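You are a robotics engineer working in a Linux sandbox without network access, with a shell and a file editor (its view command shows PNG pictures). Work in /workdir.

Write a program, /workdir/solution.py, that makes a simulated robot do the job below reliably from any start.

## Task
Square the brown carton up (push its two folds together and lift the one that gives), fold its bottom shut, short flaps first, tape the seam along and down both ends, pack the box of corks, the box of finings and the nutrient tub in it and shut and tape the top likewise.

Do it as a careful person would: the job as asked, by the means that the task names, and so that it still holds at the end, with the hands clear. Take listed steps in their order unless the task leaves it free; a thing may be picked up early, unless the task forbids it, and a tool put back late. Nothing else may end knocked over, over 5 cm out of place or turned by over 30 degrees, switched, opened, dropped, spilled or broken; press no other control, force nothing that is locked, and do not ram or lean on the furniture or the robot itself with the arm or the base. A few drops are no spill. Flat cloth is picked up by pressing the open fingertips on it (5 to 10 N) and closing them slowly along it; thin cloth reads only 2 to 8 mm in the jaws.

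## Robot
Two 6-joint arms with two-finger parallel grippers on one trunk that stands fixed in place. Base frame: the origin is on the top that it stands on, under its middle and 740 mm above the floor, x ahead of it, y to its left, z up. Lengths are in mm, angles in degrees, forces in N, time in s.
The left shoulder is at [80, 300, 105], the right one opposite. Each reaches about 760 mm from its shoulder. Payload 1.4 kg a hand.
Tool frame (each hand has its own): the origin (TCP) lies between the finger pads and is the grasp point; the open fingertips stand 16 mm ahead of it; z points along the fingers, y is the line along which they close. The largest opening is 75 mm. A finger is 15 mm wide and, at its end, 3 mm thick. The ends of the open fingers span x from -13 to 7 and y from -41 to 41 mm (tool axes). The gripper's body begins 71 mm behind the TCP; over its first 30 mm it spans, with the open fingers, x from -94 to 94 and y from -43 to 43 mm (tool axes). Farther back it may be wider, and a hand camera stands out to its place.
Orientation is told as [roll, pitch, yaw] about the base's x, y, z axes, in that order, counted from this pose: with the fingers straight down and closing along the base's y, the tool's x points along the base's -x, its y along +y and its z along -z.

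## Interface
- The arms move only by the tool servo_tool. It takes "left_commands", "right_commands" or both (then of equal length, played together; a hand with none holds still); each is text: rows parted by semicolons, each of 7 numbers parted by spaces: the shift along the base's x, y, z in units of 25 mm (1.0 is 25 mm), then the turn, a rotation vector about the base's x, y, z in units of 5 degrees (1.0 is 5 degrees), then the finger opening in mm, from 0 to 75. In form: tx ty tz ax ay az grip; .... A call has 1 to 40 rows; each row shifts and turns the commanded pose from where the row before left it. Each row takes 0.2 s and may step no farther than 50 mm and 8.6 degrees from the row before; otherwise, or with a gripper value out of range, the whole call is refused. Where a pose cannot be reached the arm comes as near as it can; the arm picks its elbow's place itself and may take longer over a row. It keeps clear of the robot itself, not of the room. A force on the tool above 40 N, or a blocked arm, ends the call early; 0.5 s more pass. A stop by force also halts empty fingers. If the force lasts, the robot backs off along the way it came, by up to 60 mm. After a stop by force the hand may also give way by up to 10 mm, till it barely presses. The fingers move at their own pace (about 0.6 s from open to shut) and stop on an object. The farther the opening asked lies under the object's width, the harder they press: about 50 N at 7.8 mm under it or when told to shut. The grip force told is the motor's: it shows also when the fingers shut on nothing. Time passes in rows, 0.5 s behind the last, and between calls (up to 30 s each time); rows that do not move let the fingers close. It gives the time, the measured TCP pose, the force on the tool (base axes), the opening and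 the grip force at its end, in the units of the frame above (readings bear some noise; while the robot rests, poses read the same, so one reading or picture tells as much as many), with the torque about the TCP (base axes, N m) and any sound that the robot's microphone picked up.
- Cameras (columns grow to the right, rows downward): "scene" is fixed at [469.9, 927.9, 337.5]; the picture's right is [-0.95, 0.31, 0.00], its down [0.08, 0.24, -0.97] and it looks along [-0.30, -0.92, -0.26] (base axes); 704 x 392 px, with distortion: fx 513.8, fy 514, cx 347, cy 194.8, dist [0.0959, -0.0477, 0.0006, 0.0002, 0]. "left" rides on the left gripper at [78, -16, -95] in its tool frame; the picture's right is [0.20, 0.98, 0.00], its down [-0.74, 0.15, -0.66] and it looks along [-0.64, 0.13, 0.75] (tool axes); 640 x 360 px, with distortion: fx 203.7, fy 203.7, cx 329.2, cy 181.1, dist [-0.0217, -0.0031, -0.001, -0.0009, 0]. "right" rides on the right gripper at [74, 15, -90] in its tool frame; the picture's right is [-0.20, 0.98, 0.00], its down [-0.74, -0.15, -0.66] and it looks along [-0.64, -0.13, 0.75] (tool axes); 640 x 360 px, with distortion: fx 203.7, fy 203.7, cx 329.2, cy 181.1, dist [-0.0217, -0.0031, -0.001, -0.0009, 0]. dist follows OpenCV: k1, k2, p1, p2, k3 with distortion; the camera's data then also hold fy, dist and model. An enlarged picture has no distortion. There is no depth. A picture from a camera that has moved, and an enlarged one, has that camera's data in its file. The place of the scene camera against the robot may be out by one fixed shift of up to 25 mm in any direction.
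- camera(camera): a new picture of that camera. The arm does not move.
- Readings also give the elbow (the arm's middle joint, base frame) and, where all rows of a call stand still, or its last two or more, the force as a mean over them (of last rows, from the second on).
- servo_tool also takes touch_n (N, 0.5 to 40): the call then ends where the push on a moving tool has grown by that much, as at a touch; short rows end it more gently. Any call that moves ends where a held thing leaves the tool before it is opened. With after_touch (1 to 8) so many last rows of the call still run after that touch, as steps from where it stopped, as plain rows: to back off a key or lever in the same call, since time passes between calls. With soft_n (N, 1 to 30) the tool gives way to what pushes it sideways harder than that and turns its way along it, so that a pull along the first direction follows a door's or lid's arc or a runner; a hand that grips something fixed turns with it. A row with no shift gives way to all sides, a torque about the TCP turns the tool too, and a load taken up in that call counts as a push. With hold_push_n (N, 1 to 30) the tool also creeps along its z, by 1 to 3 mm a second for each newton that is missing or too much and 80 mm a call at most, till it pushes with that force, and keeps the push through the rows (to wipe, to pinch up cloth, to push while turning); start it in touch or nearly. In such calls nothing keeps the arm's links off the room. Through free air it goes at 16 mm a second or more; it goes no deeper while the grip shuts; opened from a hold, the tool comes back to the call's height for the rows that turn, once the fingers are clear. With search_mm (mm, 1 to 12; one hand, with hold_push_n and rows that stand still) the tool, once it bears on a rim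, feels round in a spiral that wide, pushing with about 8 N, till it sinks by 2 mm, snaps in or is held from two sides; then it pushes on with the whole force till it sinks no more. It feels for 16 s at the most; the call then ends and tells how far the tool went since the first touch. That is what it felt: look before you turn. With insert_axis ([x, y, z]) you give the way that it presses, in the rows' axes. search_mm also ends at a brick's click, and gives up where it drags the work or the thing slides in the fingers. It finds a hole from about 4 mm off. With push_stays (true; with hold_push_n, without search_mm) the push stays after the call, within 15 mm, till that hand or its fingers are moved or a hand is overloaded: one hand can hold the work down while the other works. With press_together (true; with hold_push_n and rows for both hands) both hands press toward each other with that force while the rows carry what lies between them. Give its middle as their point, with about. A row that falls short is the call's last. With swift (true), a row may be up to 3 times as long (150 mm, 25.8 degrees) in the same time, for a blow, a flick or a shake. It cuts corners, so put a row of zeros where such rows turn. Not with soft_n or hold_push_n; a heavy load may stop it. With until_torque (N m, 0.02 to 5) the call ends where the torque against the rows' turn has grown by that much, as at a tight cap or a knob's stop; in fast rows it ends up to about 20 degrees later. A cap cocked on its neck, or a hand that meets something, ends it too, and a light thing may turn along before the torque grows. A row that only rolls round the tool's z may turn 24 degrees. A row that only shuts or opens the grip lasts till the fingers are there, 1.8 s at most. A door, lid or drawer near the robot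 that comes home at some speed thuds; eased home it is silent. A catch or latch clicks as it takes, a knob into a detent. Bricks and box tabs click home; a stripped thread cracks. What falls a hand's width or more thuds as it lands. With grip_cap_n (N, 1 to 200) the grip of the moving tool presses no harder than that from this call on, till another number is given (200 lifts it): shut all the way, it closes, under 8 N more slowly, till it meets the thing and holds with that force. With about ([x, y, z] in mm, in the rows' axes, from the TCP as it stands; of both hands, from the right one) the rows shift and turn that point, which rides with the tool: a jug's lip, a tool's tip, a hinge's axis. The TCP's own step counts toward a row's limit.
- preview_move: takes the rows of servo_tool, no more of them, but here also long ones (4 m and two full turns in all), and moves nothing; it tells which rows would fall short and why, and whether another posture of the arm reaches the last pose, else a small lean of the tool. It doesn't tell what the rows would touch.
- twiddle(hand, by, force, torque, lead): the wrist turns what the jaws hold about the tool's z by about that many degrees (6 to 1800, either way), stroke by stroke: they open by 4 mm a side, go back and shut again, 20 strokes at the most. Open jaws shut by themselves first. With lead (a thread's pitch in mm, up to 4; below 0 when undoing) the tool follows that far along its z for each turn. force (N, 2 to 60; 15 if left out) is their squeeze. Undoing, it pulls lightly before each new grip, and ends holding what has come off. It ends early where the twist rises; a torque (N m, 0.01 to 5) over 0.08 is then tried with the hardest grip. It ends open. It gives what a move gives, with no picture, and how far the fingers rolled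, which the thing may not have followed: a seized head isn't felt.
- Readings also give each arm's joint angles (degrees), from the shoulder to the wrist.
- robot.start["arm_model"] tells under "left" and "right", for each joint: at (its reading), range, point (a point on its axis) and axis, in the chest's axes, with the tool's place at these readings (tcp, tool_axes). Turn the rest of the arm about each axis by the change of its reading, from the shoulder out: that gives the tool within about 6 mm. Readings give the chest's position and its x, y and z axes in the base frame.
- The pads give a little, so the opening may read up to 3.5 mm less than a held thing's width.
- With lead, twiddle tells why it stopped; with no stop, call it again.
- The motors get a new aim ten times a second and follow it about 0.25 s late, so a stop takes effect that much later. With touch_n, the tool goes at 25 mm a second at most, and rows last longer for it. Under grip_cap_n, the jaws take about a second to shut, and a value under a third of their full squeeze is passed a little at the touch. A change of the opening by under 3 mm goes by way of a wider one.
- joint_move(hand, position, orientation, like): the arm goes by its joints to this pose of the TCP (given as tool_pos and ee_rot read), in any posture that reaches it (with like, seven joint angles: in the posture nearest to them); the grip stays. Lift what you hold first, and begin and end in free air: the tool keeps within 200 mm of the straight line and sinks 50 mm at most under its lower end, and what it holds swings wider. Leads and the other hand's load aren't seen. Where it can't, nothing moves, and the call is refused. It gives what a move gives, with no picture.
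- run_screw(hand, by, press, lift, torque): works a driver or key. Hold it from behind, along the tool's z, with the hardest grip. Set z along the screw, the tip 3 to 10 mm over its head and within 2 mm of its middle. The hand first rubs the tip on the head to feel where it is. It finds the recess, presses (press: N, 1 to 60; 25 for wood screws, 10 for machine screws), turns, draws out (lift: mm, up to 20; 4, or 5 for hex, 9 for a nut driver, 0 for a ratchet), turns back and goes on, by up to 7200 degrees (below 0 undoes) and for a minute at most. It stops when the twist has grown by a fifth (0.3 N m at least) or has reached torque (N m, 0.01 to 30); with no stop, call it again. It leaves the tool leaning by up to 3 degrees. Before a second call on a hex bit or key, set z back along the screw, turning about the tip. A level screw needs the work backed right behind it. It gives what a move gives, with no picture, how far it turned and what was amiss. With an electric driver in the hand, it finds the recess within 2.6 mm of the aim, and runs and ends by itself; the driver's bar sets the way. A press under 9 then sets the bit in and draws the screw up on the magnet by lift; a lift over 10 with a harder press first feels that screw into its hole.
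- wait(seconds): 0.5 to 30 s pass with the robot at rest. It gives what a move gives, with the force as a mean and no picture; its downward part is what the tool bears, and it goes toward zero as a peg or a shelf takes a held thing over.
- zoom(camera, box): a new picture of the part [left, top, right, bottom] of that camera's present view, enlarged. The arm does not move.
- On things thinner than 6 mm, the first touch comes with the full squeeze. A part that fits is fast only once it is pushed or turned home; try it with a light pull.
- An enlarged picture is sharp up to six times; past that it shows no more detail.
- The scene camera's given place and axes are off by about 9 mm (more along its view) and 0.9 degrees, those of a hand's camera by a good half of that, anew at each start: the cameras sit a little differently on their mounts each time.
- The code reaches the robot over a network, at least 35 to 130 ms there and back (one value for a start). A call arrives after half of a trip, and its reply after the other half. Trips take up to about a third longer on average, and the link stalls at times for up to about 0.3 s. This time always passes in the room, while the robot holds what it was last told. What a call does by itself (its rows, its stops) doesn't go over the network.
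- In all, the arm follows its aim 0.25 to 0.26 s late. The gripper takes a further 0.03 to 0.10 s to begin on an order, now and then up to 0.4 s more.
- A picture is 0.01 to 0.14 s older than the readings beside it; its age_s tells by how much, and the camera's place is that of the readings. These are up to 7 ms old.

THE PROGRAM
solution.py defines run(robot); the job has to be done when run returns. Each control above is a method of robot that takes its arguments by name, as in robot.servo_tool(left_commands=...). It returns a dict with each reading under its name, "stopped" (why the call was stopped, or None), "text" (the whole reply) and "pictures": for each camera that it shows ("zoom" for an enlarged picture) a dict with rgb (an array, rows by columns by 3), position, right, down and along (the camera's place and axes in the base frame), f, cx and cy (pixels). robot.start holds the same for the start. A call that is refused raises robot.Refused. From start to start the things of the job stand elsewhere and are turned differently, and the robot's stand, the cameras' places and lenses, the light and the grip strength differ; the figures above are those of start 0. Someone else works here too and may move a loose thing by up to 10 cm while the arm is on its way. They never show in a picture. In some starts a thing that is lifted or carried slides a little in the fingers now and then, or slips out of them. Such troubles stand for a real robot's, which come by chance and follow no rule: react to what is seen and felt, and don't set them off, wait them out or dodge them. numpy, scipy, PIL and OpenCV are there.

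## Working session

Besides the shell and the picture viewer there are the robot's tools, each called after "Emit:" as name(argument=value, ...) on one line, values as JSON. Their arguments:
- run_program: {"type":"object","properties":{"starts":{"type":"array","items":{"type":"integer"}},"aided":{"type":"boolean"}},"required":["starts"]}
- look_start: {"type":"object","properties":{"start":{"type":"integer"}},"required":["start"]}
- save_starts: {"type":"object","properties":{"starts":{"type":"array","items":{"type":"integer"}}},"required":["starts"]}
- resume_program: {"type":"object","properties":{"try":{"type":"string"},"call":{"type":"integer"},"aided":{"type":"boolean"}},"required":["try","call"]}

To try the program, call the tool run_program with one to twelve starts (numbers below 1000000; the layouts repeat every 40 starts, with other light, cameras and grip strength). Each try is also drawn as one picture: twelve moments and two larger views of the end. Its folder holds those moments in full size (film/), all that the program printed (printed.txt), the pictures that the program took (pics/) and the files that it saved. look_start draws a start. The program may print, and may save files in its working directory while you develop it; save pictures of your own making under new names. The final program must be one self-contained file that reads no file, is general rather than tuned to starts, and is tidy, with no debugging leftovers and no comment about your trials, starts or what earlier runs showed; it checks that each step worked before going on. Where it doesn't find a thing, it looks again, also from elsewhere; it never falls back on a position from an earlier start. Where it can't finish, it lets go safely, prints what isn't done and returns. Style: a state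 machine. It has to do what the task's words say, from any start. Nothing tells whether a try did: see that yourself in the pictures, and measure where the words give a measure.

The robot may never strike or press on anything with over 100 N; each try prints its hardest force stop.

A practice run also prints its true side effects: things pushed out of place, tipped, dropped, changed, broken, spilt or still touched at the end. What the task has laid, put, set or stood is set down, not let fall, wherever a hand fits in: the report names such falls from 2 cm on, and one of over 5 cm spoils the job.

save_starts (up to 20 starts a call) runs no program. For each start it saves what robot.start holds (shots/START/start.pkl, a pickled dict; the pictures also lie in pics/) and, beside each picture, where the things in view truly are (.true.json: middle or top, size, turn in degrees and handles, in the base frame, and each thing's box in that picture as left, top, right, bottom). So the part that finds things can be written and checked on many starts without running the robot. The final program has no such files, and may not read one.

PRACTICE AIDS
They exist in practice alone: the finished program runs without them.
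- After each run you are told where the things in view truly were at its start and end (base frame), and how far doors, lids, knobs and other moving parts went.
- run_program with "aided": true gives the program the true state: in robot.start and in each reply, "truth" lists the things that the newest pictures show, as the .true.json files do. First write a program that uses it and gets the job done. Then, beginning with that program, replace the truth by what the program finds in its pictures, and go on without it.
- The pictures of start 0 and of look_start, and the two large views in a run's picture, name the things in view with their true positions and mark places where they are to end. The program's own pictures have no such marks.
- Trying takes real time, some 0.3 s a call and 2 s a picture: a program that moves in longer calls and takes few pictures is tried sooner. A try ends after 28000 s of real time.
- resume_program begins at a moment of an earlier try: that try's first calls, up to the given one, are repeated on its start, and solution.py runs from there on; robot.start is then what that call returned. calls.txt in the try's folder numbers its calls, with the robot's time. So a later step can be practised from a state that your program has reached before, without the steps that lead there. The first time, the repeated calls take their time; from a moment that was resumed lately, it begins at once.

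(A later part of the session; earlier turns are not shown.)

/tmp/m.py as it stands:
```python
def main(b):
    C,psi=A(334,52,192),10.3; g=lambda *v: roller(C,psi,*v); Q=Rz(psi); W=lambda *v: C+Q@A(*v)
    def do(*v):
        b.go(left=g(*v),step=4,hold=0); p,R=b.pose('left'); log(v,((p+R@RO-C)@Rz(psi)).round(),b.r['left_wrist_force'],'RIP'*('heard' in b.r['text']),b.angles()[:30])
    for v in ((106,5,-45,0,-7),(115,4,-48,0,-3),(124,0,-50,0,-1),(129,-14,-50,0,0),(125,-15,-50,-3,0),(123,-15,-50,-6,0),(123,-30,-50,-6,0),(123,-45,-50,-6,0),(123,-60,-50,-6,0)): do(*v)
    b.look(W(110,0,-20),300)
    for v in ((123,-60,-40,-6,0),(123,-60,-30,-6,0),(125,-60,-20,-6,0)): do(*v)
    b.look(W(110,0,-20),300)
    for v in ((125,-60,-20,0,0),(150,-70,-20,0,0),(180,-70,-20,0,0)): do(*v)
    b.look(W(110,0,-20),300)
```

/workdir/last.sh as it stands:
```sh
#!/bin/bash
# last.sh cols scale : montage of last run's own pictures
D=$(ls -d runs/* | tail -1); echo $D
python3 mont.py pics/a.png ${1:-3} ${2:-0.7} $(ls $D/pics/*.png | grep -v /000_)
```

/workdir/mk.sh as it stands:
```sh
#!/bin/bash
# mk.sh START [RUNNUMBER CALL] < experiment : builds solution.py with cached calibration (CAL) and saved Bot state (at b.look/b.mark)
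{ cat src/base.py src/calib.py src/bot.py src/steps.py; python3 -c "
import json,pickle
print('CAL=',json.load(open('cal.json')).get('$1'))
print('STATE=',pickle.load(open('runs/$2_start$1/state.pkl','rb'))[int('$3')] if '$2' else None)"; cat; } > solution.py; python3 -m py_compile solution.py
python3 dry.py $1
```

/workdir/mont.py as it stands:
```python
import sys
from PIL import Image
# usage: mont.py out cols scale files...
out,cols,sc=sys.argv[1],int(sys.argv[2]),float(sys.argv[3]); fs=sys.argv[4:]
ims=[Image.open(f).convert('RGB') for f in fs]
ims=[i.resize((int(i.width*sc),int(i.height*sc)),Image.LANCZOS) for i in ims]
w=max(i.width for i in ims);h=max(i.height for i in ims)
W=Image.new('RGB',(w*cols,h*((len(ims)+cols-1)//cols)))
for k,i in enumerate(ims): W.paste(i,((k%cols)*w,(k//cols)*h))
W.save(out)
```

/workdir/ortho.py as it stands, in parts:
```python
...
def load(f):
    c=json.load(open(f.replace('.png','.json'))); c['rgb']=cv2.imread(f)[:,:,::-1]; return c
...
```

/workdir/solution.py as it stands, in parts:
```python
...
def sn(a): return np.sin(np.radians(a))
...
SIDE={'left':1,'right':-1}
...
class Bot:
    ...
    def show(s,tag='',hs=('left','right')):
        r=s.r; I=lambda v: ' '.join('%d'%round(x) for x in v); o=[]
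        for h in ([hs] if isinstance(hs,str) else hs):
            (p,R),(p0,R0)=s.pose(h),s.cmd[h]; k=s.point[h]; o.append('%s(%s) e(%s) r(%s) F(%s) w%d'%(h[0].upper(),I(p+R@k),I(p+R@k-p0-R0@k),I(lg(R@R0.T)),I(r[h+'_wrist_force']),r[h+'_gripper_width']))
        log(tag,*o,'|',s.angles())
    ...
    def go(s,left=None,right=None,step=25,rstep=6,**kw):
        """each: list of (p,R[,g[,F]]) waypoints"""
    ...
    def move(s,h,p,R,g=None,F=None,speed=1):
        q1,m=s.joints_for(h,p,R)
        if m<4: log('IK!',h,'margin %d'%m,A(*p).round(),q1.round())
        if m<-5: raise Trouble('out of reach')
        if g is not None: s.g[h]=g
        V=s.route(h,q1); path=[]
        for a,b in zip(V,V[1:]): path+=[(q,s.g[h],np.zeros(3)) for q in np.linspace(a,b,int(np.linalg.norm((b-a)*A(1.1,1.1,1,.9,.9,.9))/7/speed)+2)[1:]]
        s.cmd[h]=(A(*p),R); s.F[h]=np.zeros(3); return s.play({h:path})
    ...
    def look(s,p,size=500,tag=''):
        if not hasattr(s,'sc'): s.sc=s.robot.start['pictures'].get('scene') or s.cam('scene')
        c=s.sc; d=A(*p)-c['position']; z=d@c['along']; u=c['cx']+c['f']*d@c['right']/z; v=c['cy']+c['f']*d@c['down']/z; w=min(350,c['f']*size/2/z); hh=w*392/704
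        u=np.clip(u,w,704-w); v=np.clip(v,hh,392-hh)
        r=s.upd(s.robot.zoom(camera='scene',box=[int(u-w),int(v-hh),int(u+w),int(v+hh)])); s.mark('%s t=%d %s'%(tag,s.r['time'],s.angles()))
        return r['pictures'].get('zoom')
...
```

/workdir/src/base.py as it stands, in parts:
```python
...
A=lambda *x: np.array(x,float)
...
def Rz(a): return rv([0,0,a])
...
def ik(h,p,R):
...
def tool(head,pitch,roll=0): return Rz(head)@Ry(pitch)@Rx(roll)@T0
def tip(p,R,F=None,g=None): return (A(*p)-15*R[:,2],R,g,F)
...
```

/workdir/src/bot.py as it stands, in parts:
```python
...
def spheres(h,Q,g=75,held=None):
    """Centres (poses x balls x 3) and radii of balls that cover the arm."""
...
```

```bash
cd /workdir && cat > lib.py <<'E'
STATE=None
for f in ('base','calib','bot','steps'): exec(open('/workdir/src/%s.py'%f).read())
def m(h,p,R,tag='',g=0):
    q,mg=ik(h,A(*p),R); X,r=spheres(h,q,g or 0); z=(X[0,:,2]-r)[r>15]; print(tag,h[0],A(*p).round(),q.round(),'m%d'%mg,'low %d'%z.min())
E
python3 - <<'E'
exec(open('lib.py').read())
for ps in (-8,-20,-30):
  for pt in (8,15):
    for ro in (-90,90): m('right',*tip(A(330,30,75)+Rz(ps)@A(0,-79,0),tool(ps+90,pt,ro))[:2],(ps,pt,ro),40)
for pt,ro,z in ((15,90,75),(15,-90,75),(15,90,205),(15,-90,205),(45,0,75),(45,0,205)): m('left',*tip(A(330,30,z)+Rz(-20)@A(0,79,0),tool(-80,pt,ro))[:2],(pt,ro))
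for hd in (70,80,90,100):
  for ro in (-90,90): m('right',*tip(A(327,50,130)+Rz(12)@A(0,-100,0),tool(hd,0,ro))[:2],(hd,ro),40)
E
```

```text
(-8, 8, -90) r [317. -63.  77.] [  23.   11.   78.  -74.   58. -103.] m7 low 11
(-8, 8, 90) r [317. -63.  77.] [ 14.  19.  59. -57.  67.  71.] m21 low 11
(-8, 15, -90) r [317. -63.  79.] [  24.   -3.   74.  -45.   55. -113.] m5 low 21
(-8, 15, 90) r [317. -63.  79.] [ 15.  11.  55. -31.  63.  58.] m24 low 21
(-20, 8, -90) r [298. -58.  77.] [ 36.  12.  86. -88.  34. -95.] m0 low 11
(-20, 8, 90) r [298. -58.  77.] [ 18.  16.  72. -75.  51.  80.] m13 low 11
(-20, 15, -90) r [298. -58.  79.] [  37.   -7.   83.  -58.   32. -100.] m2 low 21
(-20, 15, 90) r [298. -58.  79.] [ 19.   4.  69. -50.  49.  72.] m16 low 21
(-30, 8, -90) r [283. -51.  77.] [ 51.  13.  88. -93.   9. -91.] m-4 low 11
(-30, 8, 90) r [283. -51.  77.] [ 25.  14.  80. -84.  34.  84.] m3 low 11
(-30, 15, -90) r [283. -51.  79.] [ 52.  -8.  85. -62.   8. -92.] m0 low 21
(-30, 15, 90) r [283. -51.  79.] [ 26.  -1.  78. -59.  33.  80.] m7 low 21
(15, 90) l [355. 119.  79.] [ -8.  -1.  67. -25. -67. 129.] m-10 low 50
(15, -90) l [355. 119.  79.] [ -3.  15.  45. -10. -70. -41.] m17 low 50
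(15, 90) l [355. 119. 209.] [ -8. -22.  47.  16. -67. 129.] m-10 low 169
(15, -90) l [355. 119. 209.] [ -3.  -0.  28.  23. -70. -41.] m17 low 176
(45, 0) l [355. 115.  86.] [-20.   0.  29.  34. -38.  51.] m50 low 78
(45, 0) l [355. 115. 216.] [-20.   0.  -0.  64. -38.  51.] m23 low 176
(70, -90) r [343. -62. 130.] [ 28.   6.  78. -84.  42. -90.] m3 low 55
(70, 90) r [343. -62. 130.] [ 14.  16.  62. -79.  56.  90.] m9 low 55
(80, -90) r [345. -63. 130.] [ 21.   9.  73. -83.  59. -90.] m5 low 55
(80, 90) r [345. -63. 130.] [ 12.  21.  55. -75.  68.  90.] m12 low 55
(90, -90) r [348. -63. 130.] [ 16.  13.  67. -81.  74. -90.] m7 low 55
(90, 90) r [348. -63. 130.] [ 12.  25.  47. -72.  78.  90.] m10 low 55
(100, -90) r [350. -63. 130.] [ 13.  17.  60. -78.  87. -90.] m1 low 55
(100, 90) r [350. -63. 130.] [ 13.  30.  38. -68.  87.  90.] m0 low 55
```

```bash
cd /workdir && sed -n '/^def main/,/b.grip(.left.,60)/p' solution.py > /tmp/m.py && cat >> /tmp/m.py <<'E'
    def both(c,psi,roll,out,f,hd=0,pt=0,lp=30):
        Q=Rz(psi); return dict(left=tip(c+Q@A(0,79+out+7*sn(lp),0),tool(-75,lp),Q@A(0,-f,0),0),right=tip(c+Q@A(0,-79-out-26*sn(pt),0),tool(psi+90+hd,pt,roll),Q@A(0,f,0),50))
    def run(w,**k): b.go(**{h:[x[h] for x in w] for h in SIDE},**k); b.show()
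    c=W(0,0,-58); w=both(c,psi,-90,25,0,-17,6)
    b.move('right',*w['right'][:3]); b.move('left',*w['left'][:3]); b.look(c,600)
    run([both(c,psi,-90,0,0,-17,6),both(c,psi,-90,0,7,-17,6)],step=8,hold=1)
    c1=A(335,40,205)
    run([both(c+A(0,0,20),psi,-90,0,7,-17,4),both(c1,-8,-90,0,7)],step=10,rstep=4,hold=1)
    run([both(c1,-8,r,0,7) for r in (-60,-30,0)],rstep=6); b.look(c,600)
    run([both(c1,-8,r,0,7) for r in (30,60,90)],rstep=6,hold=1)
    c2=A(335,40,70)
    run([both(c2,-8,90,0,7,0,24,35)],step=10,hold=1); b.look(c,600)
    run([both(c2,-8,90,0,0,0,24,35),both(c2+A(0,0,20),-8,90,30,0,0,24,35)],step=10); b.look(c,600)
E
./mk.sh 11 038 188 < /tmp/m.py
```

```text
dry: ok
```

Emit:
resume_program(try="038_start11", call=188, aided=true)

```text
start 11: the program ran to its end; ended at 526 s after 19 calls; force stops 0; side effects: none; picture: runs/039_start11/film.png
truly, at the start (base frame, mm): brown carton middle [348.0, -25.0, 14.0], turned 89.0 degrees; box of corks middle [232.0, -215.0, 37.0], turned -86.0 degrees; brown carton inside top [392.0, -26.0, 91.0], turned 89.0 degrees; box of finings middle [322.0, -229.0, 40.0], turned 103.0 degrees; nutrient tub middle [421.0, -181.0, 44.0], turned -148.0 degrees; red tape gun middle [329.0, 363.0, 41.0], turned -176.0 degrees; brown carton right bottom flap middle [435.0, 159.0, 16.0], turned to -0.0 degrees (shut 90.0, open 0.0); brown carton right wall middle [350.0, 160.0, 16.0], turned to 2.0 degrees (shut 90.0, open 0.0); brown carton back wall middle [350.0, 125.0, 23.0], turned to 178.0 degrees (shut 90.0, open 0.0); brown carton back bottom flap middle [438.0, 124.0, 23.0], turned to 0.0 degrees (shut 90.0, open 0.0); brown carton back top flap middle [261.0, 126.0, 23.0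], turned to 0.0 degrees (shut 90.0, open 0.0); brown carton left bottom flap middle [432.0, -61.0, 20.0], turned to 0.0 degrees (shut 90.0, open 0.0); brown carton left wall middle [347.0, -60.0, 20.0], turned to 2.0 degrees (shut 90.0, open 0.0); packing board middle [329.0, 50.0, 6.0], turned 89.0 degrees; brown carton left top flap middle [262.0, -59.0, 20.0], turned to 0.0 degrees (shut 90.0, open 0.0); brown carton front bottom flap middle [436.0, -26.0, 14.0], turned to 0.0 degrees (shut 90.0, open 0.0)
truly, at the end (base frame, mm): brown carton middle [327.0, 123.0, 64.0], turned -6.0 degrees; box of corks middle [222.0, -473.0, 25.0], turned -88.0 degrees; box of finings middle [308.0, -479.0, 28.0], turned 104.0 degrees; nutrient tub middle [394.0, -480.0, 32.0], turned -148.0 degrees; brown carton back wall middle [317.0, -31.0, 64.0], turned to 92.5 degrees (shut 90.0, open 0.0); brown carton front top flap middle [327.0, 122.0, 153.0], turned to 1.5 degrees (shut 90.0, open 0.0); brown carton back top flap middle [317.0, -30.0, 153.0], turned to 0.5 degrees (shut 90.0, open 0.0); brown carton front bottom flap middle [323.0, 85.0, 14.0], turned to 90.1 degrees (shut 90.0, open 0.0); brown carton back bottom flap middle [321.0, 7.0, 14.0], turned to 90.2 degrees (shut 90.0, open 0.0); packing board middle [328.0, 50.0, 6.0], turned 89.0 degrees; brown carton right wall middle [433.0, 34.0, 64.0], turned to 87.5 degrees (shut 90.0, open 0.0); brown carton right top flap middle [433.0, 34.0, 149.0], turned to -0.0 degrees (shut 90.0, open 0.0); brown carton left wall middle [211.0, 58.0, 64.0], turned to 87.5 degrees (shut 90.0, open 0.0); brown carton left top flap middle [211.0, 58.0, 149.0], turned to -0.0 degrees (shut 90.0, open 0.0); red tape gun middle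 [333.0, 366.0, 41.0], turned -177.0 degrees; crusher frame middle [210.0, -20.0, -315.0], turned 90.0 degrees
truly, parts that move: brown carton right bottom flap turns from 90 (shut) to 0 (open) degrees: -0 at the start, -0 to 89.9 on the way, 89.9 at the end; brown carton right wall turns from 90 (shut) to 0 (open) degrees: 2 at the start, 2 to 87.5 on the way, 87.5 at the end; brown carton back wall turns from 90 (shut) to 0 (open) degrees: 178 at the start, 92.5 to 178 on the way, 92.5 at the end; brown carton back bottom flap turns from 90 (shut) to 0 (open) degrees: 0 at the start, 0 to 90.3 on the way, 90.2 at the end; brown carton back top flap turns from 90 (shut) to 0 (open) degrees: 0 at the start, 0 to 0.6 on the way, 0.5 at the end; brown carton left bottom flap turns from 90 (shut) to 0 (open) degrees: 0 at the start, 0 to 90.2 on the way, 89.9 at the end; brown carton left wall turns from 90 (shut) to 0 (open) degrees: 2 at the start, 2 to 87.5 on the way, 87.5 at the end; brown carton left top flap turns from 90 (shut) to 0 (open) degrees: 0 at the start, 0 to 0 on the way, -0 at the end
```

```bash
cd /workdir && D=$(./last.sh 3 0.65); cut -c1-330 $D/log.txt | sed 's/ I(.*//; s/ lb=.*//' | grep -v NEAR
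```

```text
gun L(371 385 22) e(1 2 0) r(0 0 0) F(0 0 -3) w21 | bb=90 C(314 126 139) y-168 t90 fb=90
== call 198  t=506 bb=90 C(314 126 139) y-168 t90 fb=90
 L(308 134 138) e(-1 1 2) r(0 1 0) F(-3 9 2) w0 R(340 -32 130) e(-3 1 -4) r(1 3 -1) F(-1 -11 2) w49 | bb=90 C(316 128 138) y-168 t90 fb=90
 L(347 125 207) e(1 0 0) r(1 1 0) F(-1 7 -2) w0 R(321 -39 198) e(-2 3 -7) r(1 3 -1) F(2 -5 -1) w49 | bb=90 C(354 116 207) y171 t90 fb=90
 L(347 125 207) e(1 1 0) r(1 1 0) F(-1 7 -2) w0 R(317 -38 198) e(-7 3 -7) r(-1 2 0) F(-3 -5 -1) w49 | bb=90 C(342 119 201) y-107 t95 fb=90
== call 202  t=515 bb=90 C(342 119 201) y-101 t95 fb=90
 L(347 126 204) e(1 2 -2) r(1 1 1) F(-1 7 -4) w0 R(320 -40 204) e(-4 2 -1) r(-1 1 1) F(-2 -6 2) w49 | bb=90 C(334 120 206) y-8 t95 fb=90
 L(338 128 65) e(-8 4 -7) r(1 3 0) F(1 8 -1) w0 R(322 -46 78) e(0 5 7) r(1 1 1) F(-4 -8 1) w49 | bb=90 C(327 122 67) y-6 t91 fb=90
== call 205  t=523 bb=90 C(327 122 67) y-6 t91 fb=90
 L(352 156 96) e(2 2 4) r(0 0 0) F(0 -1 -2) w0 R(316 -78 91) e(-2 3 -1) r(-1 2 0) F(0 1 -3) w49 | bb=90 C(327 123 64) y-6 t90 fb=90
== call 207  t=525 bb=90 C(327 123 64) y-6 t90 fb=90
```

View /workdir/pics/a.png

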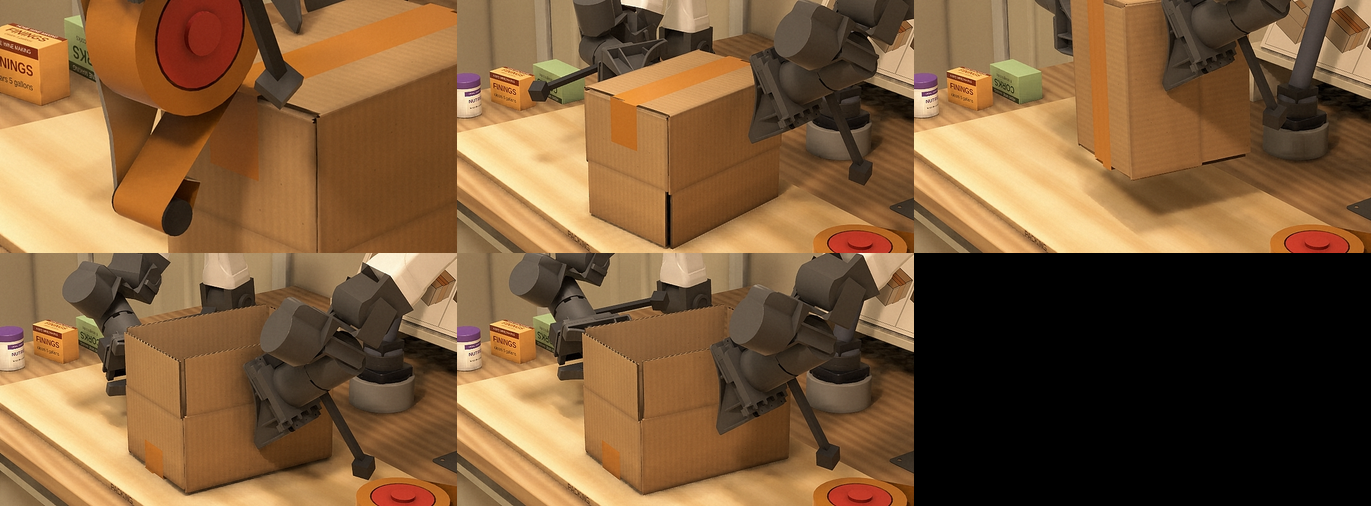

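```bash
cd /workdir
cat ortho.py; python3 - <<'E'
import json,glob
for s in range(40):
    T={}
    for c in ('scene','left','right'):
        for t in json.load(open('shots/%d/pics/000_%s.true.json'%(s,c)))['things']: T[t['name']]=t
    f=lambda n: '%4d %4d %4d%s'%(*T[n]['centre'][:2],T[n]['yaw'],'*' if T[n].get('tilt',0)>3 else ' ') if n in T else ' '*15
    print('%2d'%s,'|'.join(f(n) for n in ('packing board','brown carton','red tape gun','box of corks','box of finings','nutrient tub')),[n[:9]+str([int(x) for x in t['centre']]) for n,t in T.items() if not any(k in n for k in ('carton','board','gun','box of','tub')) and t['centre'][2]>-50] or '')
E
```

```text
import numpy as np, json, cv2
def load(f):
    c=json.load(open(f.replace('.png','.json'))); c['rgb']=cv2.imread(f)[:,:,::-1]; return c
def proj(c,P):
    P=np.asarray(P,float)-c['position']; x=P@np.array(c['right']);y=P@np.array(c['down']);z=P@np.array(c['along']); x=x/z;y=y/z
    if 'dist' in c:
        k1,k2,p1,p2,k3=c['dist']; r=x*x+y*y; s=1+k1*r+k2*r*r+k3*r**3
        x,y=x*s+2*p1*x*y+p2*(r+2*x*x),y*s+p1*(r+2*y*y)+2*p2*x*y
    return np.stack([c['f']*x+c['cx'],c.get('fy',c['f'])*y+c['cy']],-1)
def ortho(c,o,yaw,ext,res,grid=20):
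    u=np.arange(ext[0],ext[1],res);v=np.arange(ext[3],ext[2],-res);U,V=np.meshgrid(u,v);a=np.radians(yaw)
    P=np.stack([o[0]+U*np.cos(a)-V*np.sin(a),o[1]+U*np.sin(a)+V*np.cos(a),0*U+o[2]],-1)
    m=proj(c,P).astype(np.float32); im=cv2.remap(np.ascontiguousarray(c['rgb']),m[...,0],m[...,1],cv2.INTER_CUBIC)
    if grid:
        g=im.copy()
        for x in range(int(np.ceil(ext[0]/grid))*grid,int(ext[1]),grid):
            i=int((x-ext[0])/res); cv2.line(g,(i,0),(i,9999),(0,255,255)); cv2.putText(im,str(x),(i,10),0,.35,(255,255,255))
        for y in range(int(np.ceil(ext[2]/grid))*grid,int(ext[3]),grid):
            i=int((ext[3]-y)/res); cv2.line(g,(0,i),(9999,i),(0,255,255)); cv2.putText(im,str(y),(0,i),0,.35,(255,255,255))
        im=(im*.75+g*.25).astype(np.uint8)
    return im
def save(f,im): cv2.imwrite(f,im[:,:,::-1] if im.ndim==3 else im)
 0  306  205   88 | 325  113  107 | 314  518 -177 | 290 -106  -18 | 509  -98  102*| 186  -96   87  
 1  303  201   90 | 297   96   96 | 300  514 -175 | 273 -126  155 | 447  -68  170 | 385 -186 -158  
 2  336  248   89 |               | 335  561 -176 | 189 -103  -40 | 342 -148  -92 | 310  -45   88  
 3  328    0   91 | 282  -45   93 | 321  313 -174 | 243 -228  163 | 372 -369   73 | 288 -348  116  
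 4  334  165   88 | 351   89   88 | 344  478 -177 | 195 -210 -132 | 321 -211 -127 | 272  -82   13  
 5  323  219   89 | 342  143   89 | 324  531 -176 |               | 345  -98  -74 | 465  -60    5  
 6  330  205   88 |               | 336  518 -177 | 189  -83  -74 | 452   32   44 | 403 -114  -30  
 7  331  140   87 | 361   81  163 | 342  453 -178 | 289 -248   57 |               | 290 -102  178  
 8  315  233   87 | 331  157   87 | 331  545 -178 | 221  -16   28 |  82  -17  -84*| 219 -147   99  
 9  330  182   89 | 370   43   85 | 332  495 -176 | 510 -173   88*|               | 391 -195  150  
10  321  135   89 | 315   70   82 | 325  448 -176 | 264  -85  166 | 129 -108   47*| 350 -195 -117  
11  329   50   89 | 348  -25   89 | 329  363 -176 | 232 -215  -86 | 322 -229  103 | 421 -181 -148  
12  333  205   92 | 355  131   92 | 320  518 -173 | 228 -151   61 | 461 -101   75 | 460  -21  -88  
13  339  206   90 | 299  114  103 | 333  519 -175 | 253 -170   36 | 369 -122 -115 | 204  -75  177  
14  323  162   91 |               | 312  475 -174 | 239 -222  116 | 517 -118   90 | 343 -174 -165  
15  335  161   89 | 354   86   89 | 334  474 -176 | 177  -31   95 | 291 -190 -125 | 183 -118  -93  
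16  337  151   88 |               | 346  463 -177 | 188 -179  -32 | 315 -173   98 | 478 -104  -39  
17  315  196   89 | 334  120   89 | 319  508 -176 | 179  -60  -19 | 210 -172  -86 | 401 -148  -68  
18  327  205   92 | 350  131   92 | 310  517 -173 | 177  -52    1 | 459  -10  175 | 486  -93  147  
19  331  267   91 |               | 319  580 -174 | 380 -130   83 | 147  -72 -132*| 352   27    7  
20  338  213   90 | 358  138   90 | 333  526 -175 | 219 -157  -14 | 367 -122 -139 | 476 -125 -170  
21  339  186   89 | 313  109   96 | 339  499 -176 | 191 -104  -84 | 382 -165   77 | 457  -58  -86  
22  333  249   88 |               |               | 242  -93  157 | 323  -16  -13 | 384  -88  -88  
23  339  203   88 | 336  109   87 | 346  516 -177 | 439  -79   73 | 230  -95  -54 | 267 -194 -168  
24  311  189   89 | 356  102   96 | 313  502 -176 | 162 -140 -103 | 446 -161  107 | 372 -136   10  
25  333  170   91 | 326   65  102 | 322  483 -174 | 167 -142  149*| 318 -142   77 | 399 -149  153  
26  331  196   88 | 348  120   88 | 340  508 -177 | 175 -180 -135 |  93  -55  -99*| 320  -69  122  
27  329   35   89 | 304  -32   74 | 330  347 -176 | 175 -182  -99 | 264 -317  128 | 433 -301  147  
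28  327  216   89 | 345  141   89 |               | 137  -61 -103*| 253  -18  164 | 450  -23   -5  
29  315  266   90 | 336  192   90 | 310  579 -175 | 117  -53  -99*| 386 -103   46 | 173  105   -7  
30  334  237   91 | 356  163   91 | 324  550 -174 | 180 -114 -135 | 370  -57  170 | 438 -131 -148  
31  326  215   90 | 326   77   90 | 325  527 -175 | 212 -121  110 | 307 -154   18 | 459 -146  126  
32  327  159   91 | 348   84   91 | 319  471 -174 | 220  -69 -166 | 271 -209 -100 | 456  -94  101  
33  320  130   90 | 339   55   90 | 319  443 -175 | 213 -135 -168 | 330 -266   91 | 433 -224  -13  
34  295  195   89 | 358   85   90 | 298  508 -176 | 225  -70   -8 | 288 -183   44 | 448 -125  -95  
35  338  243   88 |               |               | 225 -147   73 | 372 -139   95 |  98   11  -92* 
36                | 394  -49   87 | 341  300 -178 | 170 -238  160 | 406 -373 -115 | 222 -404  -22  
37  319   59   91 | 341  -15   91 | 310  372 -174 | 372 -169 -176 | 350 -272  170 | 441 -267   15  
38  333  193   91 |               | 321  506 -174 | 353  -77  176 | 125 -111   97*| 475 -180 -153  
39  305  222   88 | 321  147   88 | 314  535 -177 | 169  -11  -35 | 300 -116 -164 | 516 -104   88* 
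```

```bash
cd /workdir && ls && wc -l src/*.py
```

```text
__pycache__
cal.json
cal1.py
cal2.py
cal3.py
dry.py
kin.py
last.sh
lib.py
m11.pkl
m2.pkl
m3.pkl
mk.sh
mont.py
ortho.py
pics
runs
shots
solution.py
src
start0
t.py
tips.py
tr.py
x11.pkl
x2.pkl
x3.pkl
   52 src/base.py
   16 src/base0.py
  153 src/bot.py
   83 src/calib.py
   65 src/steps.py
  369 total
```

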